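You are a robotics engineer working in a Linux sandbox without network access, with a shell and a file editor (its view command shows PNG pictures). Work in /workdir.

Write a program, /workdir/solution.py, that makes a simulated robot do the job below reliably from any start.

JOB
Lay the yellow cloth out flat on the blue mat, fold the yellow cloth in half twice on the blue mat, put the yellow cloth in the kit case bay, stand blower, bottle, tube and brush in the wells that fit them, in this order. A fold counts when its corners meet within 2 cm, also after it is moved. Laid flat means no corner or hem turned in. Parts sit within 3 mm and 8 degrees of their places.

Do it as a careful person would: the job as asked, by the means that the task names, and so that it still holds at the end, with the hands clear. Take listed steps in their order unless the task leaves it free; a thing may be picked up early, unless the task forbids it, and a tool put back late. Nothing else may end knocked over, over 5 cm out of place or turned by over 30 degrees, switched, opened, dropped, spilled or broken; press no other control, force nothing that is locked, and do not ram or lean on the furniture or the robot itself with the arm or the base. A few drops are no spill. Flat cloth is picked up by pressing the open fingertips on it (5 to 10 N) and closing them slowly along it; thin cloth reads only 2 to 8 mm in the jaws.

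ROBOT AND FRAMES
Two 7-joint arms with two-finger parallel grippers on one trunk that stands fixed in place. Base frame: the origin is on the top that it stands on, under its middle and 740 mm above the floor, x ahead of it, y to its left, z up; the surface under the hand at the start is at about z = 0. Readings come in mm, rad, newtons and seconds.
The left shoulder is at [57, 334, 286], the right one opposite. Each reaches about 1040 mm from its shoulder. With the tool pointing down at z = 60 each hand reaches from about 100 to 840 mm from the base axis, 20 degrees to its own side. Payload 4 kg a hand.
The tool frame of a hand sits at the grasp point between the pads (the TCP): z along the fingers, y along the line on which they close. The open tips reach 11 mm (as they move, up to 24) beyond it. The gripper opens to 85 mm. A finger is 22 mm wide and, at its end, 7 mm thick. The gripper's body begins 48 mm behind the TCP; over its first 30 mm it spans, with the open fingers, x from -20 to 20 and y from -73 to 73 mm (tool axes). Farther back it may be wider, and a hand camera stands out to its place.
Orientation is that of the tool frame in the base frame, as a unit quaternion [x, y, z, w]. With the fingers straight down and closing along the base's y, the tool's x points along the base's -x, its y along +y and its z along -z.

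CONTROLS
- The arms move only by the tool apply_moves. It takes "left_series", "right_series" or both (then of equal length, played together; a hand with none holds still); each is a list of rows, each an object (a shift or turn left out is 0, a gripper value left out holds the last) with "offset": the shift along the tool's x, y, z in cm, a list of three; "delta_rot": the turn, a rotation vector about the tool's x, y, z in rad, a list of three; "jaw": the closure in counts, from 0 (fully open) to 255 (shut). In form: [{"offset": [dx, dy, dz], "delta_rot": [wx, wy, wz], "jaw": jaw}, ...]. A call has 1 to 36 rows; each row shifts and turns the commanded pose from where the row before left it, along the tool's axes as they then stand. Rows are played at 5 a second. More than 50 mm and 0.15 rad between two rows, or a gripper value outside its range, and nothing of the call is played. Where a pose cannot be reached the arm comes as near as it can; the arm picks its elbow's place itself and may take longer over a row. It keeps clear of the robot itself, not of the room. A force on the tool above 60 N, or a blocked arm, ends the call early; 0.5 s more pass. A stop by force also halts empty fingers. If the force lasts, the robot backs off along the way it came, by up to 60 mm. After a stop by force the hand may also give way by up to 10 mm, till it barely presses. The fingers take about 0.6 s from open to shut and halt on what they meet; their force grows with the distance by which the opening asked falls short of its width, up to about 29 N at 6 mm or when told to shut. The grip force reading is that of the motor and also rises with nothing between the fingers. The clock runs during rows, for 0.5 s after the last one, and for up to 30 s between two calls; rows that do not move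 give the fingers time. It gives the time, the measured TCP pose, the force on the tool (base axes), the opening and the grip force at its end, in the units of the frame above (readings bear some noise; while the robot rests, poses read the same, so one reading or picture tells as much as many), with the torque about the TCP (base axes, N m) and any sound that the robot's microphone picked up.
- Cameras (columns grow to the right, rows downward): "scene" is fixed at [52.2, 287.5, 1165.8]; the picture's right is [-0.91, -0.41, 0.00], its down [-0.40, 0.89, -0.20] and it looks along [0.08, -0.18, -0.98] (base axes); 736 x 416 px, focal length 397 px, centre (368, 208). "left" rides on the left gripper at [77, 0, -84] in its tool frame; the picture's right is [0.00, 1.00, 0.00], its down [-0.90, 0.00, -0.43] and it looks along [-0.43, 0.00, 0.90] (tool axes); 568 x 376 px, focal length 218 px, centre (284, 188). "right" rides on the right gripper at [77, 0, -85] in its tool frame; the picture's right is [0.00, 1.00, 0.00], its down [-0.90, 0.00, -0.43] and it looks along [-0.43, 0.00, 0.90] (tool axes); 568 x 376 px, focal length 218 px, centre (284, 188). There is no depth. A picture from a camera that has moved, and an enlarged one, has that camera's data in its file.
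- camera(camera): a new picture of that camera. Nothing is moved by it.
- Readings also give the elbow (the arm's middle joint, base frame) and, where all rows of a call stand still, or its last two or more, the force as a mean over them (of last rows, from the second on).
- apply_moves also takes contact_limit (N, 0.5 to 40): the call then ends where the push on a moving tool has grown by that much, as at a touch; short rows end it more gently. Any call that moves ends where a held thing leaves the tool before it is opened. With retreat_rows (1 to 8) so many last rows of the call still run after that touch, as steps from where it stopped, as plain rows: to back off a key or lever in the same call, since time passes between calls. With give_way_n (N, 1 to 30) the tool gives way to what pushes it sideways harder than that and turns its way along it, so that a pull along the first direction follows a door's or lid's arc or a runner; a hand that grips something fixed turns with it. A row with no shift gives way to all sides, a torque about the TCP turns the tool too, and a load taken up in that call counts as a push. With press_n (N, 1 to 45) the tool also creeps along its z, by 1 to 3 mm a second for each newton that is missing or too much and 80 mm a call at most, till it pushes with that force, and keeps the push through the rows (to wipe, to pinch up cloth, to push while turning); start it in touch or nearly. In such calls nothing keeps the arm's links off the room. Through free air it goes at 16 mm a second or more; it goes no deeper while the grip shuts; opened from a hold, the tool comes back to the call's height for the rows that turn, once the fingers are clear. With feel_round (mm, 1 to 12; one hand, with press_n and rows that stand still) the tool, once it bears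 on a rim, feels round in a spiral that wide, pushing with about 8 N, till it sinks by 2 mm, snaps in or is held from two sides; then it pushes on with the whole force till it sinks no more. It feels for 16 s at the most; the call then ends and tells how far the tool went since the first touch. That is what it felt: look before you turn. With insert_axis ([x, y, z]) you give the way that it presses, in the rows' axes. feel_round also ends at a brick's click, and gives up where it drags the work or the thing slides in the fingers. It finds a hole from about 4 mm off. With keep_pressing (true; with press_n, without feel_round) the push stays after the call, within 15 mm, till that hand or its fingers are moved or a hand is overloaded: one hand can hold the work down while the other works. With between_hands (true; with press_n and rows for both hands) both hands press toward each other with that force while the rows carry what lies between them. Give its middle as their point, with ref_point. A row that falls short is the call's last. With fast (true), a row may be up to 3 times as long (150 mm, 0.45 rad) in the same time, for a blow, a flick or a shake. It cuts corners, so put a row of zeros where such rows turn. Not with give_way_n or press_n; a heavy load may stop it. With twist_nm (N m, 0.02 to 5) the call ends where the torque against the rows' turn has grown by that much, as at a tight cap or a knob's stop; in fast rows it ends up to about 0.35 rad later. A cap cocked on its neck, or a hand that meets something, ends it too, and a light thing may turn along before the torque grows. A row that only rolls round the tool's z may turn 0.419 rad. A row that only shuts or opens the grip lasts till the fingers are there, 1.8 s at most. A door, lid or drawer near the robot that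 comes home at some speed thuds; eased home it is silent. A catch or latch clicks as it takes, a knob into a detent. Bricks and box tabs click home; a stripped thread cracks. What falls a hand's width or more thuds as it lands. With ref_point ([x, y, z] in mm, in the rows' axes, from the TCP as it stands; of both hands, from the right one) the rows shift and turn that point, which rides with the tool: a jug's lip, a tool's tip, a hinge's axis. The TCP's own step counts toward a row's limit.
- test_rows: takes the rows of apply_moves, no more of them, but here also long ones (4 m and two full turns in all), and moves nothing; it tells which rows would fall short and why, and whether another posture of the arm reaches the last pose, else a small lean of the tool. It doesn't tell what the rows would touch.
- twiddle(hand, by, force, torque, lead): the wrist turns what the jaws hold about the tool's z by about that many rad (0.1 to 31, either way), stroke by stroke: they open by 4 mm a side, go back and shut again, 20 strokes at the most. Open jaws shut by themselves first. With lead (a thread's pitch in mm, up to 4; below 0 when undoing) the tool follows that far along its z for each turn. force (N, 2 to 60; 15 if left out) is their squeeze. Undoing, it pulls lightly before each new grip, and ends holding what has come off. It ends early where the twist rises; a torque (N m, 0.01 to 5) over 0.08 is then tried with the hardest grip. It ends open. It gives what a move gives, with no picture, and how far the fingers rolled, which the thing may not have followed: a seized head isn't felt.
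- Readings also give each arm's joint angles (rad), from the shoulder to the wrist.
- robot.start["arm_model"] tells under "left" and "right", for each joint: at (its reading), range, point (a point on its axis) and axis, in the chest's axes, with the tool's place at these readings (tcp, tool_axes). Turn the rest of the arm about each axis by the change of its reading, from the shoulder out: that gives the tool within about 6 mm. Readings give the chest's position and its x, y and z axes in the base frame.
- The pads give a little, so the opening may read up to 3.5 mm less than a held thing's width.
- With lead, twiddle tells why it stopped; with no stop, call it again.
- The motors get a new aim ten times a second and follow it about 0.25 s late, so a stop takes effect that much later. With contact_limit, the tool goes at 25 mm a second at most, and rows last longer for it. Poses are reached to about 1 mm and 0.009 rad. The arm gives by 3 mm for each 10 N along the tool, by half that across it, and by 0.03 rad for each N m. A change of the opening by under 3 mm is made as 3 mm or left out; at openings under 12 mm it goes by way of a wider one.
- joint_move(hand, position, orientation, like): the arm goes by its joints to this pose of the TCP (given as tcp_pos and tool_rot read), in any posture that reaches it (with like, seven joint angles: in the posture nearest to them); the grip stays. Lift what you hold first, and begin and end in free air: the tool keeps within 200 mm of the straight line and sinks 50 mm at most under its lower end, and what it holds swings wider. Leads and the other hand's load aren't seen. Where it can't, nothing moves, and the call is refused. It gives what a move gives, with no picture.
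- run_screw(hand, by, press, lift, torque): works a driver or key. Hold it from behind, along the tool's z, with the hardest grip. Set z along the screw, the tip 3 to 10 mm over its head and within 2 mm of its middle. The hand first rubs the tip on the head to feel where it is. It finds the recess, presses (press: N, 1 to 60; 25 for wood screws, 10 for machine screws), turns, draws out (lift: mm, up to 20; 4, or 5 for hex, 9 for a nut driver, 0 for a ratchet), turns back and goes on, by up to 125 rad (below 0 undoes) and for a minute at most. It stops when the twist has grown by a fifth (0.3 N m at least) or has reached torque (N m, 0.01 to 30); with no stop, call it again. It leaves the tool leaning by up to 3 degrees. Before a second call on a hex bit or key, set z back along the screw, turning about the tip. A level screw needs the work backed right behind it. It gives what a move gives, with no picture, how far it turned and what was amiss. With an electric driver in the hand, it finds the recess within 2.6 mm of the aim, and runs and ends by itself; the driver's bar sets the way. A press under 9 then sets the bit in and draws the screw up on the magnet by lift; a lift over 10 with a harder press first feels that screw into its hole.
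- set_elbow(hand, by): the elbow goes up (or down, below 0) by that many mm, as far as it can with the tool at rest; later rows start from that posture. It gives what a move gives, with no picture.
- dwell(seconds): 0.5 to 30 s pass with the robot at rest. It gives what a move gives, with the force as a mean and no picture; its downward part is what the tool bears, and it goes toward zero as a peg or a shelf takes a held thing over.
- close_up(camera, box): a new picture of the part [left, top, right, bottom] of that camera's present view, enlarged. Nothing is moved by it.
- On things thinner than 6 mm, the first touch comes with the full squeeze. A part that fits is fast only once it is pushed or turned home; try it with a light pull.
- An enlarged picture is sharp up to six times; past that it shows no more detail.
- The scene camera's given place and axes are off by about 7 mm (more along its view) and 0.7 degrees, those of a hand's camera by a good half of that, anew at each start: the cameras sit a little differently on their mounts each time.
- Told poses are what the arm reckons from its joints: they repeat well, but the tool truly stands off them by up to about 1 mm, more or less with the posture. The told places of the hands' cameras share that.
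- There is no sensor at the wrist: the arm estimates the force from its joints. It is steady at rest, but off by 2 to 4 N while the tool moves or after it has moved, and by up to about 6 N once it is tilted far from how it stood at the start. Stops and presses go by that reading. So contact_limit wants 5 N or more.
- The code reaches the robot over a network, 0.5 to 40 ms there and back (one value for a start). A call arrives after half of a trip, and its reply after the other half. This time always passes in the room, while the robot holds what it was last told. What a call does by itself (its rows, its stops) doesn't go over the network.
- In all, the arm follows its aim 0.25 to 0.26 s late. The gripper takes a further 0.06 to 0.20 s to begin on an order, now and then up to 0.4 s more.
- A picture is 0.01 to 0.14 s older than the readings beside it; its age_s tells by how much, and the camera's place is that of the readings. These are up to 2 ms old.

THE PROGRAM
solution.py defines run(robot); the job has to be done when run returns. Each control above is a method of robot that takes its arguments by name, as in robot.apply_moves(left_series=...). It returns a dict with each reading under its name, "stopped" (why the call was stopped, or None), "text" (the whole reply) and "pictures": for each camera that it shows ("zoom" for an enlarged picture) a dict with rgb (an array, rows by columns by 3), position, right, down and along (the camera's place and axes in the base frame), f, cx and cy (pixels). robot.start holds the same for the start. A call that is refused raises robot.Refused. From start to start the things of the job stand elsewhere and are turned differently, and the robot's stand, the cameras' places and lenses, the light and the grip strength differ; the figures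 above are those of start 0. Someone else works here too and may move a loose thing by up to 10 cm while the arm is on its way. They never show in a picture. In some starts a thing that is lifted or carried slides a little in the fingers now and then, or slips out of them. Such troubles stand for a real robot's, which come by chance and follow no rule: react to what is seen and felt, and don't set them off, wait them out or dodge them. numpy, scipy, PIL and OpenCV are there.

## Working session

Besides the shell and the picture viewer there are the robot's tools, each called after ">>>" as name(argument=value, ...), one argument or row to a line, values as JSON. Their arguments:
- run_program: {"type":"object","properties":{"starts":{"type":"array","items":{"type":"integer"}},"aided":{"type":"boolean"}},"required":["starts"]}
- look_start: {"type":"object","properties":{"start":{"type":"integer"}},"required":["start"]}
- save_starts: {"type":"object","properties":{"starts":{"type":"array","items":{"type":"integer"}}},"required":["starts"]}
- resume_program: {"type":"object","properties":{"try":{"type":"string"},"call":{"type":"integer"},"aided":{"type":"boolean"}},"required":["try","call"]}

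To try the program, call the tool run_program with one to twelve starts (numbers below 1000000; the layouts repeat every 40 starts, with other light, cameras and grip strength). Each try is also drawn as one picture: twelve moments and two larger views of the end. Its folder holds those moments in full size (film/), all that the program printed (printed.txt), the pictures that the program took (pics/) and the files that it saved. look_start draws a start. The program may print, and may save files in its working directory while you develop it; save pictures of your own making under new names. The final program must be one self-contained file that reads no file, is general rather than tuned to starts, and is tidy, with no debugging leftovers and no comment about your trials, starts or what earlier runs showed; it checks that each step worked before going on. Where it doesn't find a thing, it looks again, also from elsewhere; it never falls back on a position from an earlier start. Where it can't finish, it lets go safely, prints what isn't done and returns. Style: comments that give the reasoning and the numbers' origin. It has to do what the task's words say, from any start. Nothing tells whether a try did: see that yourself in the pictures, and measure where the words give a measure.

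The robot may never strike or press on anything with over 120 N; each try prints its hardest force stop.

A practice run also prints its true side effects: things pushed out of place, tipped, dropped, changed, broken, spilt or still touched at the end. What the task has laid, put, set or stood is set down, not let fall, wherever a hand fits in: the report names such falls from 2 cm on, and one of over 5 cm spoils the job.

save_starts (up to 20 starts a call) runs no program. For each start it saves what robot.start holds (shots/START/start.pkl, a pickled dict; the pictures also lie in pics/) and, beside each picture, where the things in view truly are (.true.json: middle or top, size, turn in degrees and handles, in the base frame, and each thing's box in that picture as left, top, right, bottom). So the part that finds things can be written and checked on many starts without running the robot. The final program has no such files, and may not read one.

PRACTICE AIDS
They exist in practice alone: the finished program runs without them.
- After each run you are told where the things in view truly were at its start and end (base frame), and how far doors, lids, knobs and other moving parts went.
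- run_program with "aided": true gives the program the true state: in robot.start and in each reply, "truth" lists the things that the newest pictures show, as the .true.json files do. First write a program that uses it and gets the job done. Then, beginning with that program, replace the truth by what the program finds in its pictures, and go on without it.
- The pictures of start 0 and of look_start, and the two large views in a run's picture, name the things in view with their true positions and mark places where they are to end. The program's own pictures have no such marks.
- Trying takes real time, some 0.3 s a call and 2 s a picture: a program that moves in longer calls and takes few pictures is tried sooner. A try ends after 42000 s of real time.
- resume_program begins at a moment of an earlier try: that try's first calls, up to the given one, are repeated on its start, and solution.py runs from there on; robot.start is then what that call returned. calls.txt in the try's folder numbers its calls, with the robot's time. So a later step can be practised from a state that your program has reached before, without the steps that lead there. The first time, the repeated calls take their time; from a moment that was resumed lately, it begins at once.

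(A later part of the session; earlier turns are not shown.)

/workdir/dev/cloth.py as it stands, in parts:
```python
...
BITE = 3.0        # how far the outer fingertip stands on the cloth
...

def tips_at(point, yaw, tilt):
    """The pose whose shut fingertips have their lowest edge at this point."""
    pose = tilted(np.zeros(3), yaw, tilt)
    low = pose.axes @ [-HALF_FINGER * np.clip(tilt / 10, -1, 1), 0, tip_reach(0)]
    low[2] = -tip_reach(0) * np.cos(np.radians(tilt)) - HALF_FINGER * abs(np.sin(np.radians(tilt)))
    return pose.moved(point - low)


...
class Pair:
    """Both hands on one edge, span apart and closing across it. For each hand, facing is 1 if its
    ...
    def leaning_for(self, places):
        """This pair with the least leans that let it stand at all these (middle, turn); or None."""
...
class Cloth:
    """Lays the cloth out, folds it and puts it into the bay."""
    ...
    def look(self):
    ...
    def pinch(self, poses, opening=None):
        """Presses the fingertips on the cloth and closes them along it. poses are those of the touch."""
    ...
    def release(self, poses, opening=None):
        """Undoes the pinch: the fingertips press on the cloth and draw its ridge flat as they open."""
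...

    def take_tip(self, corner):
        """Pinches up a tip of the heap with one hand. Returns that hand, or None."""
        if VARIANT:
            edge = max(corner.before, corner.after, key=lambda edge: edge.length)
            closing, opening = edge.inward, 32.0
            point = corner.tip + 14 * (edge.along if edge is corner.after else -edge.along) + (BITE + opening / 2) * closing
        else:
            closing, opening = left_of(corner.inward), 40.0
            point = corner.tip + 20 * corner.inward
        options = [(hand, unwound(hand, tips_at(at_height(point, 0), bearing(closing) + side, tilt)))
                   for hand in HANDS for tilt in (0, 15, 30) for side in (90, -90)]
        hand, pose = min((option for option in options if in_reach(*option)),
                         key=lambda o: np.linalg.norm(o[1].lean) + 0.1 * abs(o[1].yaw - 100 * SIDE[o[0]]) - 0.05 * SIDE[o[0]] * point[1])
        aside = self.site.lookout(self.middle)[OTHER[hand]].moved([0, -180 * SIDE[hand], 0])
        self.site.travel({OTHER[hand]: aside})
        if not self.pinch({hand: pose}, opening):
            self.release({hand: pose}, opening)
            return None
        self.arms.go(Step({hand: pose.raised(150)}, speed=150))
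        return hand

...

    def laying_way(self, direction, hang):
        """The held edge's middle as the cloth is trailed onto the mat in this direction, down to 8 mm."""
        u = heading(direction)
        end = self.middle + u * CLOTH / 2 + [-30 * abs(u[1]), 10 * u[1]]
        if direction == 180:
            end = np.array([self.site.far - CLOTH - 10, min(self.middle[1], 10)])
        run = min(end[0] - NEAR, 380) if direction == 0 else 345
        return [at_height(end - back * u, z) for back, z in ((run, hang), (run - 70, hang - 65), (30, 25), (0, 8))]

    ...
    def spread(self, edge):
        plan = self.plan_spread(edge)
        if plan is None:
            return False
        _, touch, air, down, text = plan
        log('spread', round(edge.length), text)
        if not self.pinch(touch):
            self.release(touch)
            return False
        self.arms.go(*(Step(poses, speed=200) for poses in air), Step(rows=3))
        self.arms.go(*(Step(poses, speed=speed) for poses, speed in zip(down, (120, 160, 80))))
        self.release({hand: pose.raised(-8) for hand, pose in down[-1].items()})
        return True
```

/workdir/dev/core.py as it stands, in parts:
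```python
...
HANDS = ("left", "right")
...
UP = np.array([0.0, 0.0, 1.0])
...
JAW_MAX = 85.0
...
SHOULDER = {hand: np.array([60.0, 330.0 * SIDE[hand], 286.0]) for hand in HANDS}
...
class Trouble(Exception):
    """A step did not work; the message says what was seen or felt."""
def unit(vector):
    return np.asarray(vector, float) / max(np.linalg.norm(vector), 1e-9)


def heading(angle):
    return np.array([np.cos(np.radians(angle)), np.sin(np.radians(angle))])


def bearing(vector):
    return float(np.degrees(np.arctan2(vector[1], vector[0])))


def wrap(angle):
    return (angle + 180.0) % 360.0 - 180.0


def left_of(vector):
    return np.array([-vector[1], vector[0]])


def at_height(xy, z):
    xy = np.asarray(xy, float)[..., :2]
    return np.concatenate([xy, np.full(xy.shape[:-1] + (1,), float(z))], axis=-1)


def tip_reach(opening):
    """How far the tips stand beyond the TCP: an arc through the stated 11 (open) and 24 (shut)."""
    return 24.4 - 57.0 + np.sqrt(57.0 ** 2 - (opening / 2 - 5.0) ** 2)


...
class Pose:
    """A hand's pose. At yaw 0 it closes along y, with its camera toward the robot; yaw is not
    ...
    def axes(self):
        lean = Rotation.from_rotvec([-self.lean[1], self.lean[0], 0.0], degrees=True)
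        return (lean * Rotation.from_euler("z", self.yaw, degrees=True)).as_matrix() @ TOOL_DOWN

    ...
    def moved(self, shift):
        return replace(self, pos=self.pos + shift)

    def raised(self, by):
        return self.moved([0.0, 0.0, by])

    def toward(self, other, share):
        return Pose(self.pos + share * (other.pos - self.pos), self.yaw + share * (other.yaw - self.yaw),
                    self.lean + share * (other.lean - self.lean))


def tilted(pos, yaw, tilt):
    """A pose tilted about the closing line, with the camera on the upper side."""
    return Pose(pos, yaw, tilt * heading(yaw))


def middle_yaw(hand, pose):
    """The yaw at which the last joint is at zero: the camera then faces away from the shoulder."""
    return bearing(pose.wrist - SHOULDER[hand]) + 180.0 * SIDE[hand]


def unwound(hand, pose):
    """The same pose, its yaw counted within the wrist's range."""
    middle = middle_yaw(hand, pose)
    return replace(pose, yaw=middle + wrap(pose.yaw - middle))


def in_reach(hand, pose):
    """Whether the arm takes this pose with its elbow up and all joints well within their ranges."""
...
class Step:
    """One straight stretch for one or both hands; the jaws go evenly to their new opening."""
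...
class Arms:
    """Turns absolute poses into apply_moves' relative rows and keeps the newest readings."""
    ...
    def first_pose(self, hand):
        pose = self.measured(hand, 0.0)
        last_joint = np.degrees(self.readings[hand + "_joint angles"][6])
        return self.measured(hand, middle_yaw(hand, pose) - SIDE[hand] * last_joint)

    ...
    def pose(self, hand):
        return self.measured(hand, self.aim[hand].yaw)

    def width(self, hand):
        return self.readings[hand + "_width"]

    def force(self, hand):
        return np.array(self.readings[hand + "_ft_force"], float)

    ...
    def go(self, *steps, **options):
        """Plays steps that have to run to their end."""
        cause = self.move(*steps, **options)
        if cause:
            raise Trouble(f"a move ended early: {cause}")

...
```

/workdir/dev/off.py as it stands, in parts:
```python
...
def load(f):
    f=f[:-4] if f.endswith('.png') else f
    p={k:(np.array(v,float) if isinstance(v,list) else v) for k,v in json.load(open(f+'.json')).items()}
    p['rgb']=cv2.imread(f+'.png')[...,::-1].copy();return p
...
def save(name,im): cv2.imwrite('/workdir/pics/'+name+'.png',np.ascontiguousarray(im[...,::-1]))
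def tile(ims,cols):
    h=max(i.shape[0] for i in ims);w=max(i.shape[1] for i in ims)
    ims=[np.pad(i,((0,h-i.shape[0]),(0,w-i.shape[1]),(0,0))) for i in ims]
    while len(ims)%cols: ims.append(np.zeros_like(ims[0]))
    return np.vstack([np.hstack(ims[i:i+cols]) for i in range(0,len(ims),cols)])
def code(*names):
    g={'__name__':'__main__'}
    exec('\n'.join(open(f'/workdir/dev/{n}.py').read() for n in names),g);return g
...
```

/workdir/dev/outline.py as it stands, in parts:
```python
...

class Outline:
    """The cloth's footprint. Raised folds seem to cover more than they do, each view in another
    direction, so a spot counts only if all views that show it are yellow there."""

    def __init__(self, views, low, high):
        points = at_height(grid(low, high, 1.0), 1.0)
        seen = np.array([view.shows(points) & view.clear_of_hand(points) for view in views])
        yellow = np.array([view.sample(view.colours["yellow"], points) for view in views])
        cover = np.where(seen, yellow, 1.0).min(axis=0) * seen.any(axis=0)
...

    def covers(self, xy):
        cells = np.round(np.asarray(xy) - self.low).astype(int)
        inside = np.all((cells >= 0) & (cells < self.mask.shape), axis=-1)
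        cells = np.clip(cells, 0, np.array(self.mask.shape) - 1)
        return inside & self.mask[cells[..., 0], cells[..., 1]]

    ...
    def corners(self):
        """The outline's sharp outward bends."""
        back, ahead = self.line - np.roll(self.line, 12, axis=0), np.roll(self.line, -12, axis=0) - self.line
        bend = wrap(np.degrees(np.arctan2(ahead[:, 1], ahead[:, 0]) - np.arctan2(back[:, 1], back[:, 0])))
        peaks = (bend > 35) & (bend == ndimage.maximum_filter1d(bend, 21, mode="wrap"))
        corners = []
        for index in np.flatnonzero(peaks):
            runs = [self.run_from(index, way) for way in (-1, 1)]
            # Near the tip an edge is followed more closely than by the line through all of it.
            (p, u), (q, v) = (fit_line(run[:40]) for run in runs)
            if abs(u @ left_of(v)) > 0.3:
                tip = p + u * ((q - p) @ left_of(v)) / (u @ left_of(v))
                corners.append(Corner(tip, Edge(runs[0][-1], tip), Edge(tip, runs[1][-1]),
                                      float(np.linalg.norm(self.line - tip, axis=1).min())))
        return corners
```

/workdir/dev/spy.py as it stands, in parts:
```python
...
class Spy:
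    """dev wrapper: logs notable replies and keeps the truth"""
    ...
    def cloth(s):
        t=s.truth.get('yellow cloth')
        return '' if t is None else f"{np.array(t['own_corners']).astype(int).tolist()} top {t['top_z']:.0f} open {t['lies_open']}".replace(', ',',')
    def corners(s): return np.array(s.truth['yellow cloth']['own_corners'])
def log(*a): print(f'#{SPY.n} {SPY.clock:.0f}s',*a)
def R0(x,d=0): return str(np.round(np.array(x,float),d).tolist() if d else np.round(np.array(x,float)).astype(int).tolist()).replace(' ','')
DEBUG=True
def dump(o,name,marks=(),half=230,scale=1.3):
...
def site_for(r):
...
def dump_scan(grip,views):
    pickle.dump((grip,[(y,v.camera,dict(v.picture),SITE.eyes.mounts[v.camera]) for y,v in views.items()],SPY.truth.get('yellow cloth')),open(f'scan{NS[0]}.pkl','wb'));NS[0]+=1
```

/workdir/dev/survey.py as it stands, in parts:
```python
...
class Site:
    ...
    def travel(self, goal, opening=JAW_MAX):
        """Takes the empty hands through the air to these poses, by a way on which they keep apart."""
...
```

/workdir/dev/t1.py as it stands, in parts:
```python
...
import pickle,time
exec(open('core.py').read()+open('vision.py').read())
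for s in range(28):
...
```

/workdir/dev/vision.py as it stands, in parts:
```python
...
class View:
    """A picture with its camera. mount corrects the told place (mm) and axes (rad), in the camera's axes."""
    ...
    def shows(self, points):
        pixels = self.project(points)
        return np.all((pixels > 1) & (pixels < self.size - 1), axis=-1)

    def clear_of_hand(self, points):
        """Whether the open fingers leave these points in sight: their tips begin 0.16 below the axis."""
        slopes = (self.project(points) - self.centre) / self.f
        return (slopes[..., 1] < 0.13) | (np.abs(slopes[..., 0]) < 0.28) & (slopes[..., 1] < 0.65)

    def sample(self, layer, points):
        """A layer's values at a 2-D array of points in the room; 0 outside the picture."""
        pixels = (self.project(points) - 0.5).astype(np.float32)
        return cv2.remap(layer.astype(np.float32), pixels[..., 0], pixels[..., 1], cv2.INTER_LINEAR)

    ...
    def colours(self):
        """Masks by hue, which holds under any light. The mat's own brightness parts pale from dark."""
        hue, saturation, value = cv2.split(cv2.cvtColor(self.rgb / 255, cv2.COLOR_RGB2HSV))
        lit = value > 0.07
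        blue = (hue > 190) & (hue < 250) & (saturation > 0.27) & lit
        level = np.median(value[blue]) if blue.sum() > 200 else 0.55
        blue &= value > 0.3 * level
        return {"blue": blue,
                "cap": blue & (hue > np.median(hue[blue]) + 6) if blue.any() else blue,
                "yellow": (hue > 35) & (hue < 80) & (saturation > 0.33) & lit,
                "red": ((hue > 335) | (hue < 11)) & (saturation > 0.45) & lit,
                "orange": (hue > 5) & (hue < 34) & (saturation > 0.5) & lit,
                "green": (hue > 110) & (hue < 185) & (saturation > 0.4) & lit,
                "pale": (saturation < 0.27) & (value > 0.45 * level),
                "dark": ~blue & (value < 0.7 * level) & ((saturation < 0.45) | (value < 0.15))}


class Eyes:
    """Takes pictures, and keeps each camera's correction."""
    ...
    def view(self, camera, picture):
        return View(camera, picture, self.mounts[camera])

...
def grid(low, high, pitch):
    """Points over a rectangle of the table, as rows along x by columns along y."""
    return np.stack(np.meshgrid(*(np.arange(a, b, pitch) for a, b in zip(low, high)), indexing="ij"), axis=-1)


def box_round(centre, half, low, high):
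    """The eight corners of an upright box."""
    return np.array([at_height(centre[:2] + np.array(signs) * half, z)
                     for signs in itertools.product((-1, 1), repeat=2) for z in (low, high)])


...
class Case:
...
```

View /workdir/pics/a.png

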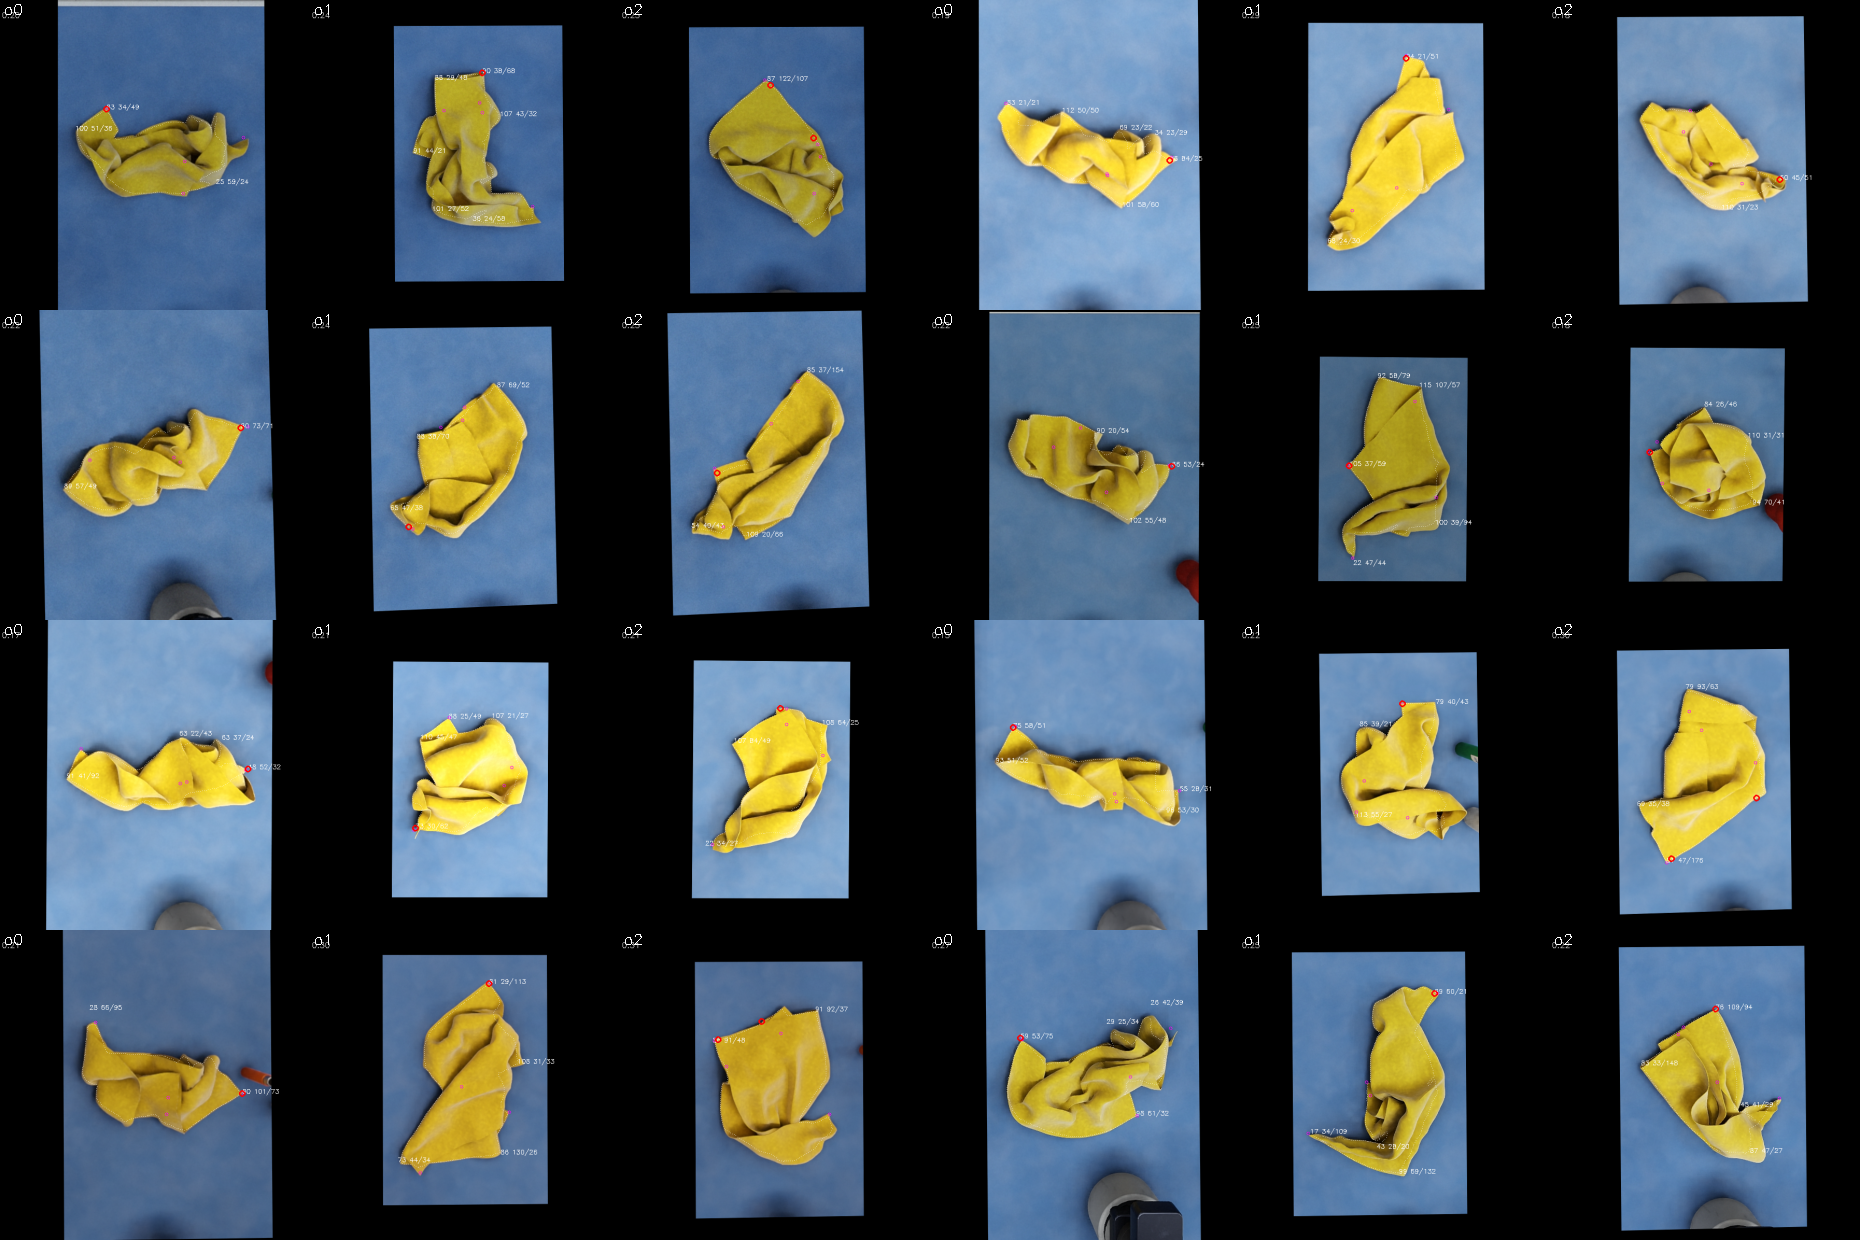

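```bash
cd /workdir/dev; cat > t5.py <<'E'
from off import *
import pickle,types
G=code('core','vision');globals().update({k:v for k,v in G.items() if not k.startswith('__')})
st=pickle.load(open('../shots/0/start.pkl','rb'))
rob=types.SimpleNamespace(start=st);arms=Arms(rob);eyes=Eyes(rob,arms)
def view_at(h,pose):
    pic=dict(eyes.first[h]);then=eyes.first_pose[h];turn=pose.axes@then.axes.T
    pic.update({a:turn@pic[a] for a in('right','down','along')},position=pose.pos+turn@(pic['position']-then.pos));return eyes.view(h,pic)
for z in(505,540,570):
  for ln in(10,15,20,25):
    g=np.array([360,40,z]);p=Pose(np.zeros(3),180,ln*unit((SHOULDER['left']-g)[:2]));p=p.moved(g-24*p.axes[:,2]);print(z,ln,in_reach('left',unwound('left',p)),end=' | ')
  print()
g=np.array([360,40,540.]);pts=box_round(g,75,120,330)
for az in(-150,-135,-120,-105,-90,-60):
  for dist,cz in((230,300),(260,330)):
    eye=at_height(g[:2]+dist*heading(az),cz);res=[]
    for tilt in range(20,75,5):
      for d in range(az-60,az+61,15):
        for yaw in range(-360,60,10):
          p=Pose(np.zeros(3),yaw,tilt*heading(d));p=p.moved(eye-p.axes@[77,0,-84])
          if not in_reach('right',p): continue
          v=view_at('right',p)
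          if v.shows(pts).all() and v.clear_of_hand(pts).all(): res.append((tilt,d,yaw,p.pos.round().tolist(),round(np.linalg.norm(p.wrist-SHOULDER['right']))))
      if len(res)>3: break
    print(az,dist,cz,res[:3])
for az in(-30,-45,-60,-75,-90):
  print(az,[(t,in_reach('right',tilted(at_height(g[:2]+r*heading(az),z),az,t))) for t in(50,60,70) for r,z in((70,260),(160,330))])
E
python3 t5.py
```

```text
505 10 True | 505 15 True | 505 20 True | 505 25 True | 
540 10 False | 540 15 True | 540 20 True | 540 25 True | 
570 10 False | 570 15 False | 570 20 True | 570 25 True | 
-150 230 300 []
-150 260 330 [(50, -135, 10, [240.0, -47.0, 324.0], 264), (55, -150, 10, [244.0, -58.0, 341.0], 277)]
-135 230 300 []
-135 260 330 []
-120 230 300 []
-120 260 330 [(55, -105, -340, [315.0, -111.0, 318.0], 284), (55, -105, -330, [308.0, -103.0, 326.0], 285), (60, -105, -340, [315.0, -110.0, 326.0], 272)]
-105 230 300 [(60, -90, -330, [367.0, -90.0, 291.0], 348)]
-105 260 330 [(45, -90, -320, [352.0, -117.0, 306.0], 377), (50, -120, -270, [313.0, -99.0, 327.0], 276), (50, -105, -310, [352.0, -114.0, 329.0], 335)]
-90 230 300 []
-90 260 330 [(45, -105, -230, [323.0, -116.0, 302.0], 312), (50, -105, -240, [333.0, -110.0, 318.0], 313), (50, -105, -230, [323.0, -114.0, 310.0], 301)]
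-60 230 300 [(55, -45, -260, [432.0, -54.0, 303.0], 593), (60, -75, -200, [390.0, -84.0, 296.0], 432), (60, -45, -260, [432.0, -54.0, 313.0], 597)]
-60 260 330 [(50, -60, -210, [403.0, -112.0, 327.0], 521), (50, -60, -190, [391.0, -131.0, 314.0], 504), (50, -45, -260, [447.0, -80.0, 324.0], 609)]
-30 [(50, np.True_), (50, np.False_), (60, np.False_), (60, False), (70, np.False_), (70, False)]
-45 [(50, np.True_), (50, np.True_), (60, np.True_), (60, np.False_), (70, np.True_), (70, np.False_)]
-60 [(50, np.True_), (50, np.True_), (60, np.True_), (60, np.True_), (70, np.True_), (70, np.True_)]
-75 [(50, np.True_), (50, np.True_), (60, np.True_), (60, np.True_), (70, np.True_), (70, np.True_)]
-90 [(50, np.True_), (50, np.True_), (60, np.True_), (60, np.True_), (70, np.True_), (70, np.True_)]
```

```bash
cd /workdir/dev; python3 - <<'E'
s=open('outline.py').read()
old=s[s.index('class Outline:'):s.index('    def covers(self, xy):')]
new='''def largest_patch(cover):
    """The largest patch of a plan with 1 mm cells, and its border: anticlockwise, a point each mm."""
    labels, count = ndimage.label(ndimage.binary_opening(cover > 0.5))
    areas = np.bincount(labels.ravel())[1:]
    if count == 0 or areas.max() < 3000:
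        raise Trouble("the yellow cloth wasn't found")
    mask = ndimage.binary_fill_holes(labels == 1 + np.argmax(areas))
    contours, _ = cv2.findContours(mask.astype(np.uint8), cv2.RETR_EXTERNAL, cv2.CHAIN_APPROX_NONE)
    line = ndimage.gaussian_filter1d(max(contours, key=len)[:, 0, ::-1].astype(float), 1.5, axis=0, mode="wrap")
    if cv2.contourArea(line.astype(np.float32), oriented=True) < 0:
        line = line[::-1]
    line = np.vstack([line, line[:1]])
    way = np.concatenate([[0], np.cumsum(np.linalg.norm(np.diff(line, axis=0), axis=1))])
    return mask, np.column_stack([np.interp(np.arange(0, way[-1], 1.0), way, line[:, axis]) for axis in (0, 1)])


def sharp_bends(line):
    """Where a border turns outward by over 35 degrees between the 12 mm before and the 12 mm after."""
    back, ahead = line - np.roll(line, 12, axis=0), np.roll(line, -12, axis=0) - line
    bend = wrap(np.degrees(np.arctan2(ahead[:, 1], ahead[:, 0]) - np.arctan2(back[:, 1], back[:, 0])))
    return np.flatnonzero((bend > 35) & (bend == ndimage.maximum_filter1d(bend, 21, mode="wrap")))


class Outline:
    """The cloth's footprint. Raised folds seem to cover more than they do, each view in another
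    direction, so a spot counts only if all views that show it are yellow there."""

    def __init__(self, views, low, high):
        points = at_height(grid(low, high, 1.0), 1.0)
        seen = np.array([view.shows(points) & view.clear_of_hand(points) for view in views])
        yellow = np.array([view.sample(view.colours["yellow"], points) for view in views])
        self.mask, line = largest_patch(np.where(seen, yellow, 1.0).min(axis=0) * seen.any(axis=0))
        self.views, self.low, self.area = views, np.array(low, float), float(self.mask.sum())
        self.line, self.middle = self.low + line, self.low + np.argwhere(self.mask).mean(axis=0)

'''
s=s.replace(old,new)
a=s.index('        back, ahead = self.line - np.roll');b=s.index('        corners = []')
s=s[:a]+s[b:].replace('np.flatnonzero(peaks)','sharp_bends(self.line)')
open('outline.py','w').write(s)
E
cat > hang.py <<'E'
# ---------------------------------------------------------------- the hanging cloth


def turned(points, angle):
    """Points turned about the upright through the origin."""
    return np.asarray(points) @ Rotation.from_euler("z", angle, degrees=True).as_matrix().T


@dataclass(frozen=True, eq=False)
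class Tip:
    """A corner or a fold's end that juts out of the hanging cloth. seen is about the number of views
    whose outlines bend there; facing is the bearing in which it juts."""
    point: np.ndarray
    seen: float
    facing: float

    @property
    def distance(self):
        return float(np.linalg.norm(self.point))


class Drape:
    """The hanging cloth, from side views at several turns of the holding hand. Its points count
    from the grip, and stand as they do at yaw 0."""
    LOW, HIGH = np.array([-150.0, -450.0]), np.array([150.0, -110.0])  # of the upright plane that a view is drawn on

    def __init__(self, grip, views):
        self.eye, self.across, self.outside, self.bends = {}, {}, {}, {}
        for yaw, view in views.items():
            self.eye[yaw] = turned(view.position - grip, -yaw)
            self.across[yaw] = unit(np.cross(UP, self.eye[yaw]))
            plane = grip + turned(self.from_plane(yaw, grid(self.LOW, self.HIGH, 1.0)), yaw)
            mask, line = largest_patch(view.sample(view.colours["yellow"], plane))
            bends = self.LOW + line[sharp_bends(line)]
            self.outside[yaw] = ndimage.distance_transform_edt(~mask)
            self.bends[yaw] = bends[bends[:, 1] < self.HIGH[1] - 40]

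    def from_plane(self, yaw, spots):
        return spots[..., :1] * self.across[yaw] + spots[..., 1:] * UP

    def on_plane(self, yaw, points):
        eye = self.eye[yaw]
        rays, normal = points - eye, unit(eye * [1, 1, 0])
        return (eye - rays * (eye @ normal) / (rays @ normal)[..., None]) @ np.array([self.across[yaw], UP]).T

    def misses(self, points):
        """In how many views these points lie off the cloth; 4 mm are allowed for its swaying."""
        gaps = [ndimage.map_coordinates(outside, (self.on_plane(yaw, points) - self.LOW).T, order=1, mode="nearest")
                for yaw, outside in self.outside.items()]
        return np.clip((np.array(gaps) - 4) / 8, 0, 1).sum(axis=0)

    def facing(self, point):
        """Away from the cloth that hangs just above this point."""
        near = grid((-36, -36), (37, 37), 3.0).reshape(-1, 2)
        near = near[np.linalg.norm(near, axis=1) < 36]
        weights = np.exp(-2 * self.misses(point + at_height(near, 20)))
        return bearing(-weights @ near)

    @cached_property
    def tips(self):
        """Each bend of an outline is followed along its line of sight to where most other views bend too."""
        found = []
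        for yaw, bends in self.bends.items():
            for spot in self.from_plane(yaw, bends):
                points = spot + np.arange(-90, 91, 2)[:, None] * unit(spot - self.eye[yaw])
                seen = sum(np.exp(-(cdist(self.on_plane(other, points), self.bends[other]).min(axis=1) / 9) ** 2)
                           for other in self.bends if len(self.bends[other])) - self.misses(points)
                found.append((seen.max(), points[np.argmax(seen)]))
        tips = []
        for seen, point in sorted(found, key=lambda pair: -pair[0]):
            if seen > 1.5 and all(np.linalg.norm(point - tip.point) > 25 for tip in tips):
                tips.append(Tip(point, float(seen), self.facing(point)))
        return tips
E
cat > t4.py <<'E'
from off import *
import pickle,sys,time
G=code('core','vision','outline','hang');globals().update({k:v for k,v in G.items() if not k.startswith('__')})
def load_scan(f):
    grip,vs,T=pickle.load(open(f,'rb'));return grip,{y:View(c,p,m) for y,c,p,m in vs},T
def side(grip,v,d,y,sc=.75,half=110):
    sp=grid((-half,-430),(half,-130),1/sc).transpose(1,0,2)[::-1]
    P=grip+turned(d.from_plane(y,sp),y)
    im=np.dstack([v.sample(v.picture['rgb'][...,k],P) for k in range(3)]).astype(np.uint8).copy()
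    px=lambda s:(int((s[0]+half)*sc),int((-130-s[1])*sc))
    for b in d.bends[y]: cv2.circle(im,px(b),2,(255,255,255),-1)
    for i,t in enumerate(d.tips[:5]): cv2.circle(im,px(d.on_plane(y,t.point)),5,[(255,0,0),(0,255,0),(255,0,255),(0,255,255),(0,0,0)][i],1)
    return im
if __name__=='__main__':
  ims=[]
  for f in sys.argv[1:]:
    grip,V,T=load_scan(f);t=time.time();d=Drape(grip,V);tips=d.tips
    C=turned(np.array(T['own_corners'])-grip,-list(V)[-1]) if T else np.zeros((1,3))
    print(f[8:],[(round(t.distance),round(t.seen,1),round(np.linalg.norm(t.point[:2])),round(wrap(t.facing-bearing(t.point))),round(np.linalg.norm(C-t.point,axis=1).min())) for t in tips],np.linalg.norm(C,axis=1).round())
    for y,v in V.items():
        ims.append(side(grip,v,d,y))
  save('a',tile(ims[:66],len(V)))
E
python3 t4.py ../runs/014_start{6,20,19,9,14,22}/scan0.pkl
```

```text
014_start6/scan0.pkl [(311, 4.0, 67, 7, 77), (287, 3.1, 48, -22, 38), (276, 3.1, 70, -13, 15), (297, 2.9, 61, -2, 31), (302, 2.6, 53, 16, 97), (281, 2.2, 36, -16, 22), (331, 2.2, 46, 2, 99), (271, 1.8, 41, 10, 49)] [404. 268.  15. 274.]
014_start20/scan0.pkl [(374, 7.5, 30, -117, 7), (321, 3.9, 87, -2, 92), (250, 2.5, 75, -12, 61), (274, 2.0, 49, -44, 5), (232, 1.9, 73, 1, 25), (222, 1.8, 73, 14, 16), (340, 1.6, 23, 64, 47)] [ 24. 234. 379. 275.]
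014_start19/scan0.pkl [(390, 3.8, 56, 24, 24), (338, 3.1, 28, 39, 65), (285, 2.4, 55, -37, 59), (361, 2.1, 55, 26, 39), (274, 2.1, 89, 2, 85), (283, 2.1, 90, 23, 87)] [ 21. 273. 400. 254.]
014_start9/scan0.pkl [(328, 4.2, 38, -24, 18), (221, 2.6, 52, -34, 91), (222, 2.3, 65, 25, 37), (312, 2.3, 15, -121, 32), (233, 2.0, 58, 4, 14), (224, 1.9, 60, -27, 107), (169, 1.7, 58, 15, 88)] [ 65. 240. 340. 209.]
014_start14/scan0.pkl [(289, 3.9, 36, -3, 73), (291, 3.7, 33, -34, 59), (262, 3.2, 79, -25, 27), (301, 2.9, 12, 8, 81), (283, 2.5, 59, 19, 64), (311, 2.3, 32, -23, 83), (288, 2.2, 33, 12, 70), (261, 2.0, 32, -6, 52), (227, 2.0, 39, -35, 61), (224, 1.9, 23, -8, 26), (268, 1.9, 91, 7, 62)] [371. 275.  29. 220.]
014_start22/scan0.pkl [(333, 4.3, 80, 49, 19), (282, 3.9, 27, 10, 19), (306, 3.5, 45, -40, 53), (282, 3.0, 33, 34, 32), (219, 2.7, 89, 5, 104), (284, 2.6, 69, 43, 76), (296, 2.5, 6, 56, 13)] [350. 294.  15. 157.]
```

View /workdir/pics/a.png

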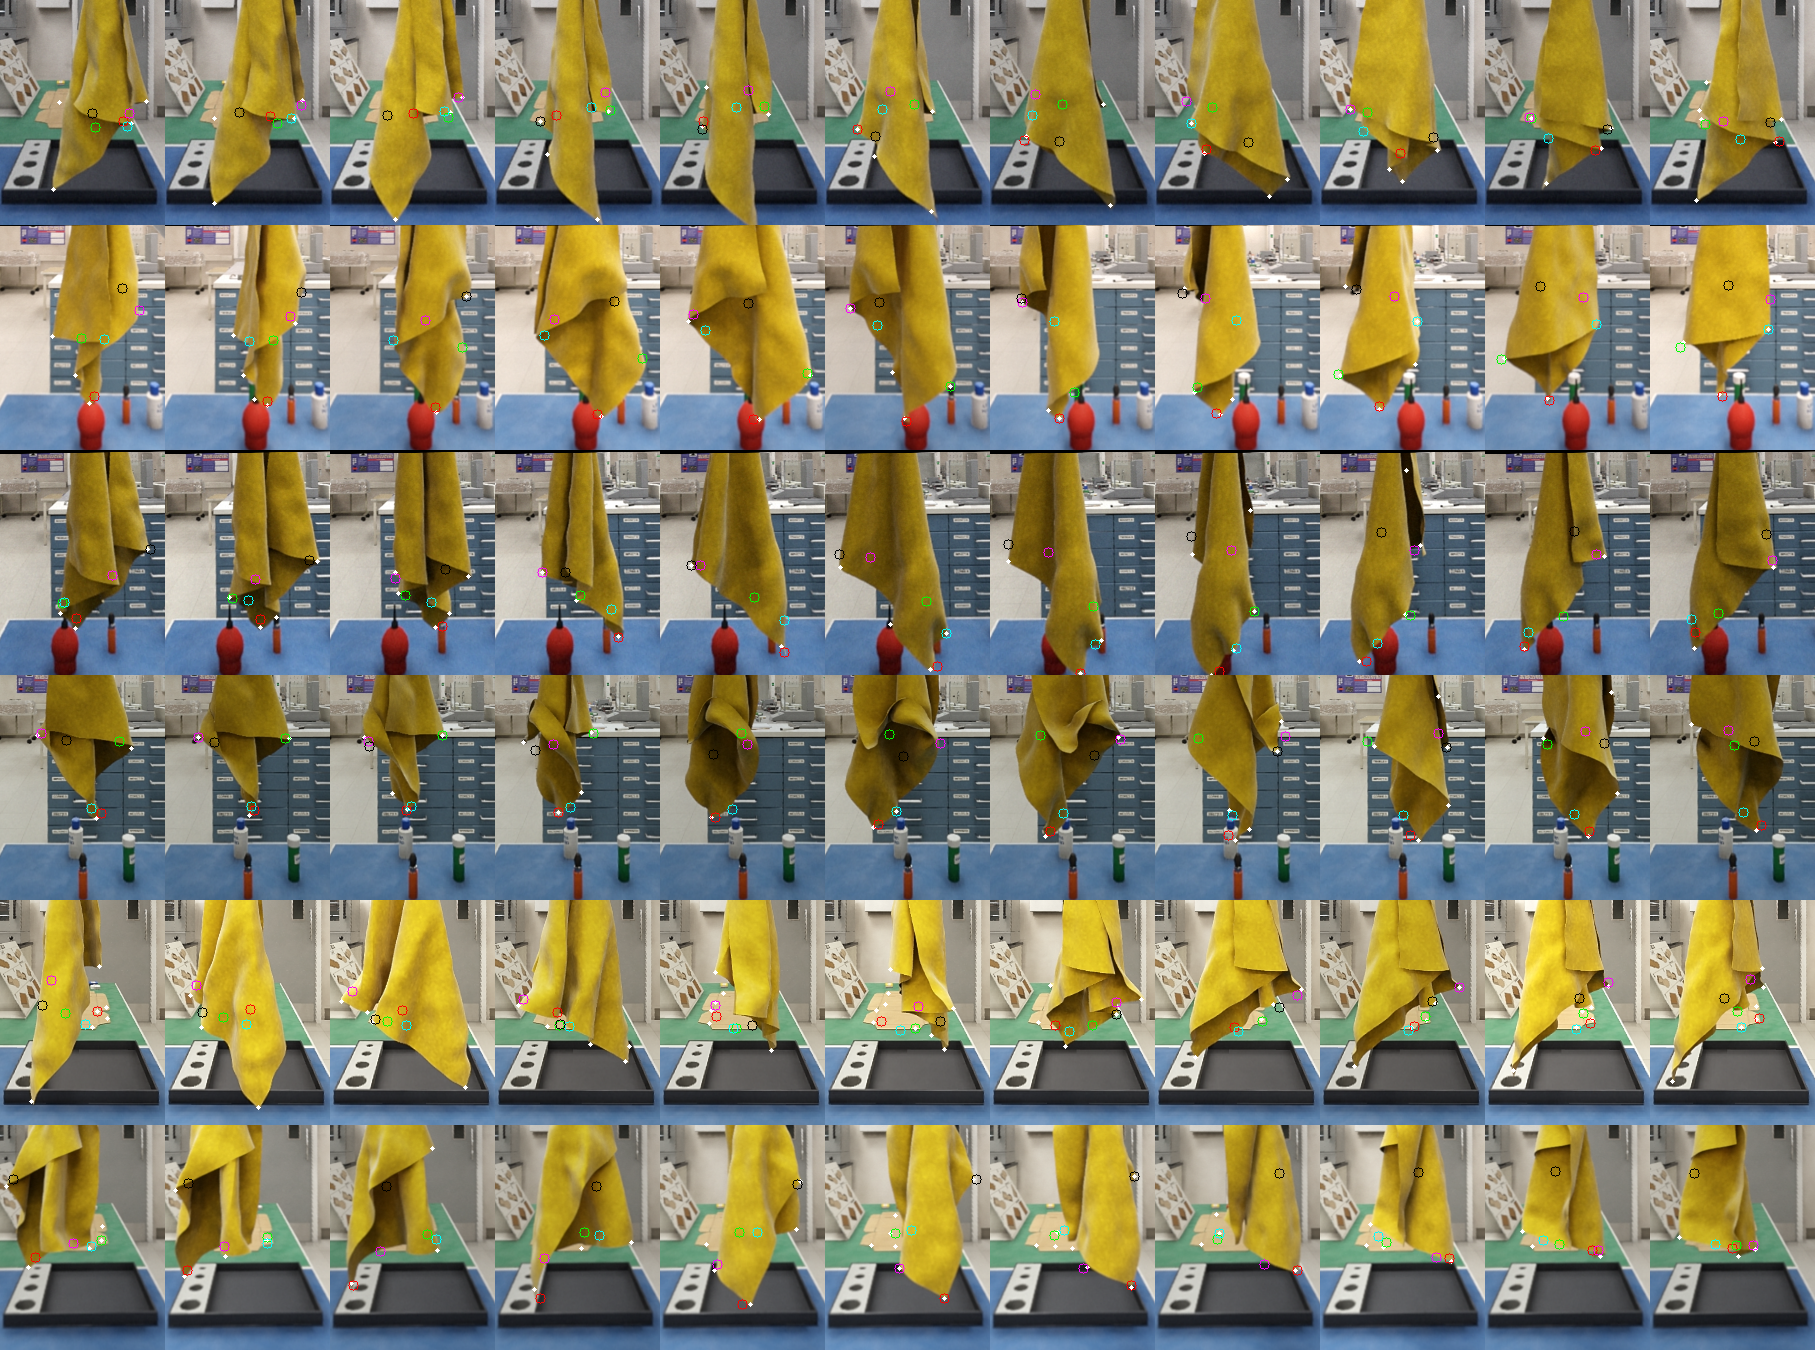

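```bash
cd /workdir/dev; python3 - <<'E'
from off import *
import pickle
G=code('core','vision')
for s in(6,14,22,9,19,20):
    grip,vs,T=pickle.load(open(f'../runs/014_start{s}/scan0.pkl','rb'))
    v=G['View'](*vs[3][1:]);h,sa,va=cv2.split(cv2.cvtColor(v.rgb/255,cv2.COLOR_RGB2HSV));m=v.colours['yellow']
    m=cv2.erode(m.astype(np.uint8),np.ones((3,3)))>0
    print(s,np.percentile(h[m],[1,5,50,99]).round(),np.percentile(sa[m],[1,5,10,20,50]).round(2),(sa[m]<.5).sum(),np.percentile(h[m&(sa<.5)],[10,50,90]).round() if (sa[m]<.5).any() else '')
lo=[]
for f in sorted(glob.glob('../runs/009_start*/pics/*_left.png')+glob.glob('../runs/009_start*/pics/*_right.png'))[::9]:
    p=load(f);v=G['View']('left',p,np.zeros(6));h,sa,va=cv2.split(cv2.cvtColor(v.rgb/255,cv2.COLOR_RGB2HSV));m=v.colours['yellow']
    n,l,st,_=cv2.connectedComponentsWithStats(m.astype(np.uint8))
    if n<2: continue
    m=cv2.erode((l==1+st[1:,4].argmax()).astype(np.uint8),np.ones((5,5)))>0
    if m.sum()>800: print(f[12:22],np.percentile(h[m],[1,50,99]).round(),np.percentile(sa[m],[1,10,50]).round(2),end=' | ')
E
```

```text
6 [41. 43. 47. 50.] [0.38 0.47 0.55 0.65 0.79] 1309 [42. 44. 46.]
14 [40. 41. 48. 53.] [0.35 0.51 0.57 0.67 0.82] 1167 [40. 47. 51.]
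22 [38. 40. 48. 52.] [0.44 0.57 0.62 0.7  0.83] 470 [39. 46. 50.]
9 [37. 41. 45. 49.] [0.42 0.5  0.59 0.72 0.88] 703 [42. 44. 46.]
19 [38. 40. 45. 47.] [0.49 0.56 0.63 0.74 0.87] 238 [40. 41. 45.]
20 [38. 40. 45. 48.] [0.5  0.62 0.7  0.78 0.85] 330 [43. 45. 46.]
start0/pic [38. 44. 48.] [0.43 0.56 0.85] | start0/pic [42. 48. 51.] [0.45 0.56 0.78] | start11/pi [39. 46. 48.] [0.59 0.71 0.85] | start12/pi [40. 45. 48.] [0.44 0.64 0.8 ] | start15/pi [35. 36. 37.] [0.38 0.4  0.41] | start16/pi [43. 53. 54.] [0.39 0.54 0.73] | start17/pi [39. 45. 47.] [0.57 0.69 0.84] | start2/pic [40. 48. 51.] [0.47 0.66 0.8 ] | start2/pic [43. 50. 53.] [0.42 0.56 0.8 ] | start21/pi [36. 45. 49.] [0.47 0.6  0.83] | start5/pic [37. 42. 45.] [0.54 0.67 0.83] | start7/pic [40. 48. 51.] [0.38 0.6  0.8 ] | start8/pic [38. 45. 47.] [0.59 0.72 0.83] | 
```

```bash
cd /workdir/dev; python3 - <<'E'
s=open('vision.py').read()
s=s.replace('''                "red": ((hue''','''                "deep yellow": (hue > 35) & (hue < 70) & (saturation > 0.53) & lit,  # leaves out cardboard
                "red": ((hue''')
open('vision.py','w').write(s)
s=open('hang.py').read().replace('view.colours["yellow"]','view.colours["deep yellow"]');open('hang.py','w').write(s)
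s=open('cloth.py').read()
a=s.index('    def take_tip(self');b=s.index('    def laying_way(')
s=s[:a]+'''    def take_corner(self, corner):
        """Pinches up a corner of the outline with the left hand. Returns whether it holds."""
        edge = max(corner.before, corner.after, key=lambda edge: edge.length)
        if edge.length > 35 and corner.angle > 60:
            closing, opening = edge.inward, 30.0
            point = corner.tip + 14 * (edge.along if edge is corner.after else -edge.along) + (BITE + opening / 2) * closing
        else:
            closing, opening = left_of(corner.inward), 40.0
            point = corner.tip + (corner.gap + 16) * corner.inward
        options = [unwound("left", tips_at(at_height(point, 0), bearing(closing) + side, tilt))
                   for tilt in (0, 12, -12, 24, 36) for side in (90, -90)]
        options = [pose for pose in options if in_reach("left", pose) and in_reach("left", pose.raised(150))]
        if not options:
            return False
        pose = min(options, key=lambda pose: np.linalg.norm(pose.lean) + 0.05 * abs(pose.yaw - 100))
        self.site.travel({"right": ASIDE})
        if not self.pinch({"left": pose}, opening):
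            self.release({"left": pose}, opening)
            return False
        self.arms.go(Step({"left": pose.raised(150)}, speed=150))
        return True

    def scan(self):
        """Hangs the cloth from the left hand and turns it before the right one's camera."""
        yaws = HANG_YAWS if self.arms.aim["left"].yaw < HANG_YAWS.mean() else HANG_YAWS[::-1]
        self.arms.go(Step({"left": tips_at(HANG, yaws[0], 0), "right": WATCH}, {"right": JAW_MAX}, speed=150), Step(rows=8))
        views = {}
        for yaw in yaws:
            self.arms.go(Step({"left": tips_at(HANG, yaw, 0)}, rows=5), Step(rows=3))
            views[yaw] = self.site.eyes.look("right", box_round(HANG, 100, HANG[2] - 430, HANG[2] - 130))
            if DEBUG and 'yellow cloth' in SPY.truth: print(round(yaw), R0(turned(SPY.corners() - HANG, -yaw)))
        if DEBUG: dump_scan(HANG, views)
        return Drape(HANG, views)

    def snatch(self, tip):
        """Turns this tip of the hanging cloth toward the right hand, which takes it. Returns the spot."""
        yaw = HANG_YAWS.mean() + np.clip(wrap(-90 - tip.facing - HANG_YAWS.mean()), -150, 150)
        facing = np.clip(wrap(tip.facing + yaw), -105, -65)
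        spot = HANG + turned(tip.point - 16 * unit(tip.point), yaw) - at_height(18 * heading(facing), 0)
        pose = tilted(spot, facing, 70)
        ready, there = (pose.moved(-back * pose.axes[:, 2]) for back in (110, tip_reach(0)))
        turn_rows = int(abs(yaw - self.arms.aim["left"].yaw) / 6) + 1
        self.arms.go(Step({"left": tips_at(HANG, yaw, 0), "right": ready}, {"right": 56}, rows=turn_rows), Step(rows=10))
        if DEBUG: self.site.robot.camera(camera="right")
        self.arms.go(Step({"right": there}, speed=80), Step(jaws={"right": 0}, rows=4), Step(rows=1))
        if DEBUG: self.site.robot.camera(camera="right")
        log('snatch', round(tip.distance), round(tip.seen, 1), R0(spot), round(facing), self.arms.width("right"), R0(self.arms.readings['right_elbow']))
        if self.arms.width("right") > 0.25:
            return spot
        self.arms.go(Step(jaws={"right": 56}, rows=2), Step({"right": ready}))
        return None

    def lay_from_air(self, spot):
        """Swings the line between the two grips level, and trails the cloth onto the mat."""
        span = np.linalg.norm(spot - HANG) - 4
        way = self.laying_way(180, 335)
        facing = 1 if abs(self.arms.aim["left"].yaw - 90) < 90 else -1
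        pair = Pair(span, (facing, 1), ()).leaning_for([(point, 90) for point in way])
        if pair is None:
            raise Trouble("no way was found to lay the cloth")
        level, now, swing = pair.poses(way[0], 90), dict(self.arms.aim), []
        first = unit(HANG - spot)
        for share in np.linspace(0, 1, 7)[1:]:
            line = span * unit((1 - share) * first + share * np.array([0, 1, 0]))
            upper = HANG + [share, share, share ** 2] * (way[0] + [0, span / 2, 0] - HANG)
            poses = {hand: now[hand].toward(level[hand], share) for hand in HANDS}
            swing.append({hand: pose.moved(point - pose.pos - tip_reach(0) * pose.axes[:, 2])
                          for (hand, pose), point in zip(poses.items(), (upper, upper - line))})
        self.arms.go(*(Step(poses, speed=150) for poses in swing), Step(level), Step(rows=5))
        log('level', round(span), pair, [self.arms.width(h) for h in HANDS], [R0(self.arms.force(h)) for h in HANDS])
        if DEBUG: self.site.robot.camera(camera="scene")
        self.trail([pair.poses(point, 90) for point in way[1:]])

    def trail(self, down):
        self.arms.go(*(Step(poses, speed=speed) for poses, speed in zip(down, (120, 160, 80))))
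        self.release({hand: pose.raised(-8) for hand, pose in down[-1].items()})

'''+s[b:]
s=s.replace('''        self.arms.go(*(Step(poses, speed=speed) for poses, speed in zip(down, (120, 160, 80))))
        self.release({hand: pose.raised(-8) for hand, pose in down[-1].items()})
        return True''','''        self.trail(down)
        return True''')
s=s.replace('''

def tips_at(''','''HANG = np.array([350.0, 40.0, 470.0])
HANG_YAWS = 135.0 + np.arange(-150, 151, 30)
WATCH = tilted([350, -220, 215], -90, 75)
ASIDE = tilted([380, -330, 330], -90, 30)


def tips_at(''',1)
open('cloth.py','w').write(s)
E
cat > e10.py <<'E'
def run(robot):
    r=Spy(robot);s=site_for(r);c=Cloth(s)
    for k in range(2):
        o=c.look()
        qs=sorted(o.corners,key=lambda q:-(min(q.before.length,q.after.length,50)-abs(q.angle-78)-3*q.gap));dump(o,f'o{k}',[qs[0].tip])
        if not any(c.take_corner(q) for q in qs[:3]): continue
        d=c.scan();log([(round(t.distance),round(t.seen,1)) for t in d.tips])
        for t in sorted(d.tips,key=lambda t:abs(t.distance-275)/15-min(t.seen,5))[:3]:
            spot=c.snatch(t)
            if spot is not None: break
        c.lay_from_air(spot)
    dump(c.look(),'o2')
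E
cd ..; ./mk core vision survey outline hang cloth spy e10; cd dev; python3 - <<'E'
from off import *
G=code('core','vision','survey','outline','hang','cloth');globals().update({k:v for k,v in G.items() if not k.startswith('__')})
import types
print([in_reach('left',tips_at(HANG,y,0)) for y in HANG_YAWS],middle_yaw('left',tips_at(HANG,0,0)),in_reach('right',WATCH))
for cx,cy in((345,360),(295,260),(345,260),(295,360)):
  c=Cloth(types.SimpleNamespace(arms=None,case=Case(np.array([cx,cy*1.]),0),far=cx+186,right=cy-732))
  w=c.laying_way(180,335);print(np.round(w).tolist(),[Pair(L,(f,1),()).leaning_for([(p,90) for p in w]) for L in(220,380) for f in(1,-1)])
E
```

```text
[np.False_, np.False_, np.False_, np.False_, np.False_, np.False_, np.False_, np.False_, np.False_, np.False_, np.False_] 135.0 True
[[566.0, 10.0, 335.0], [496.0, 10.0, 270.0], [251.0, 10.0, 25.0], [221.0, 10.0, 8.0]] [Pair(span=220, facing=(1, 1), leans=(0, 0)), Pair(span=220, facing=(-1, 1), leans=(0, 0)), Pair(span=380, facing=(1, 1), leans=(-20, -10)), Pair(span=380, facing=(-1, 1), leans=(-20, -10))]
[[516.0, -65.0, 335.0], [446.0, -65.0, 270.0], [201.0, -65.0, 25.0], [171.0, -65.0, 8.0]] [None, Pair(span=220, facing=(-1, 1), leans=(10, -20)), None, None]
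[[566.0, -65.0, 335.0], [496.0, -65.0, 270.0], [251.0, -65.0, 25.0], [221.0, -65.0, 8.0]] [Pair(span=220, facing=(1, 1), leans=(0, -10)), Pair(span=220, facing=(-1, 1), leans=(0, -10)), None, None]
[[516.0, 10.0, 335.0], [446.0, 10.0, 270.0], [201.0, 10.0, 25.0], [171.0, 10.0, 8.0]] [Pair(span=220, facing=(1, 1), leans=(-10, 0)), None, Pair(span=380, facing=(1, 1), leans=(-20, -20)), Pair(span=380, facing=(-1, 1), leans=(-20, -20))]
```

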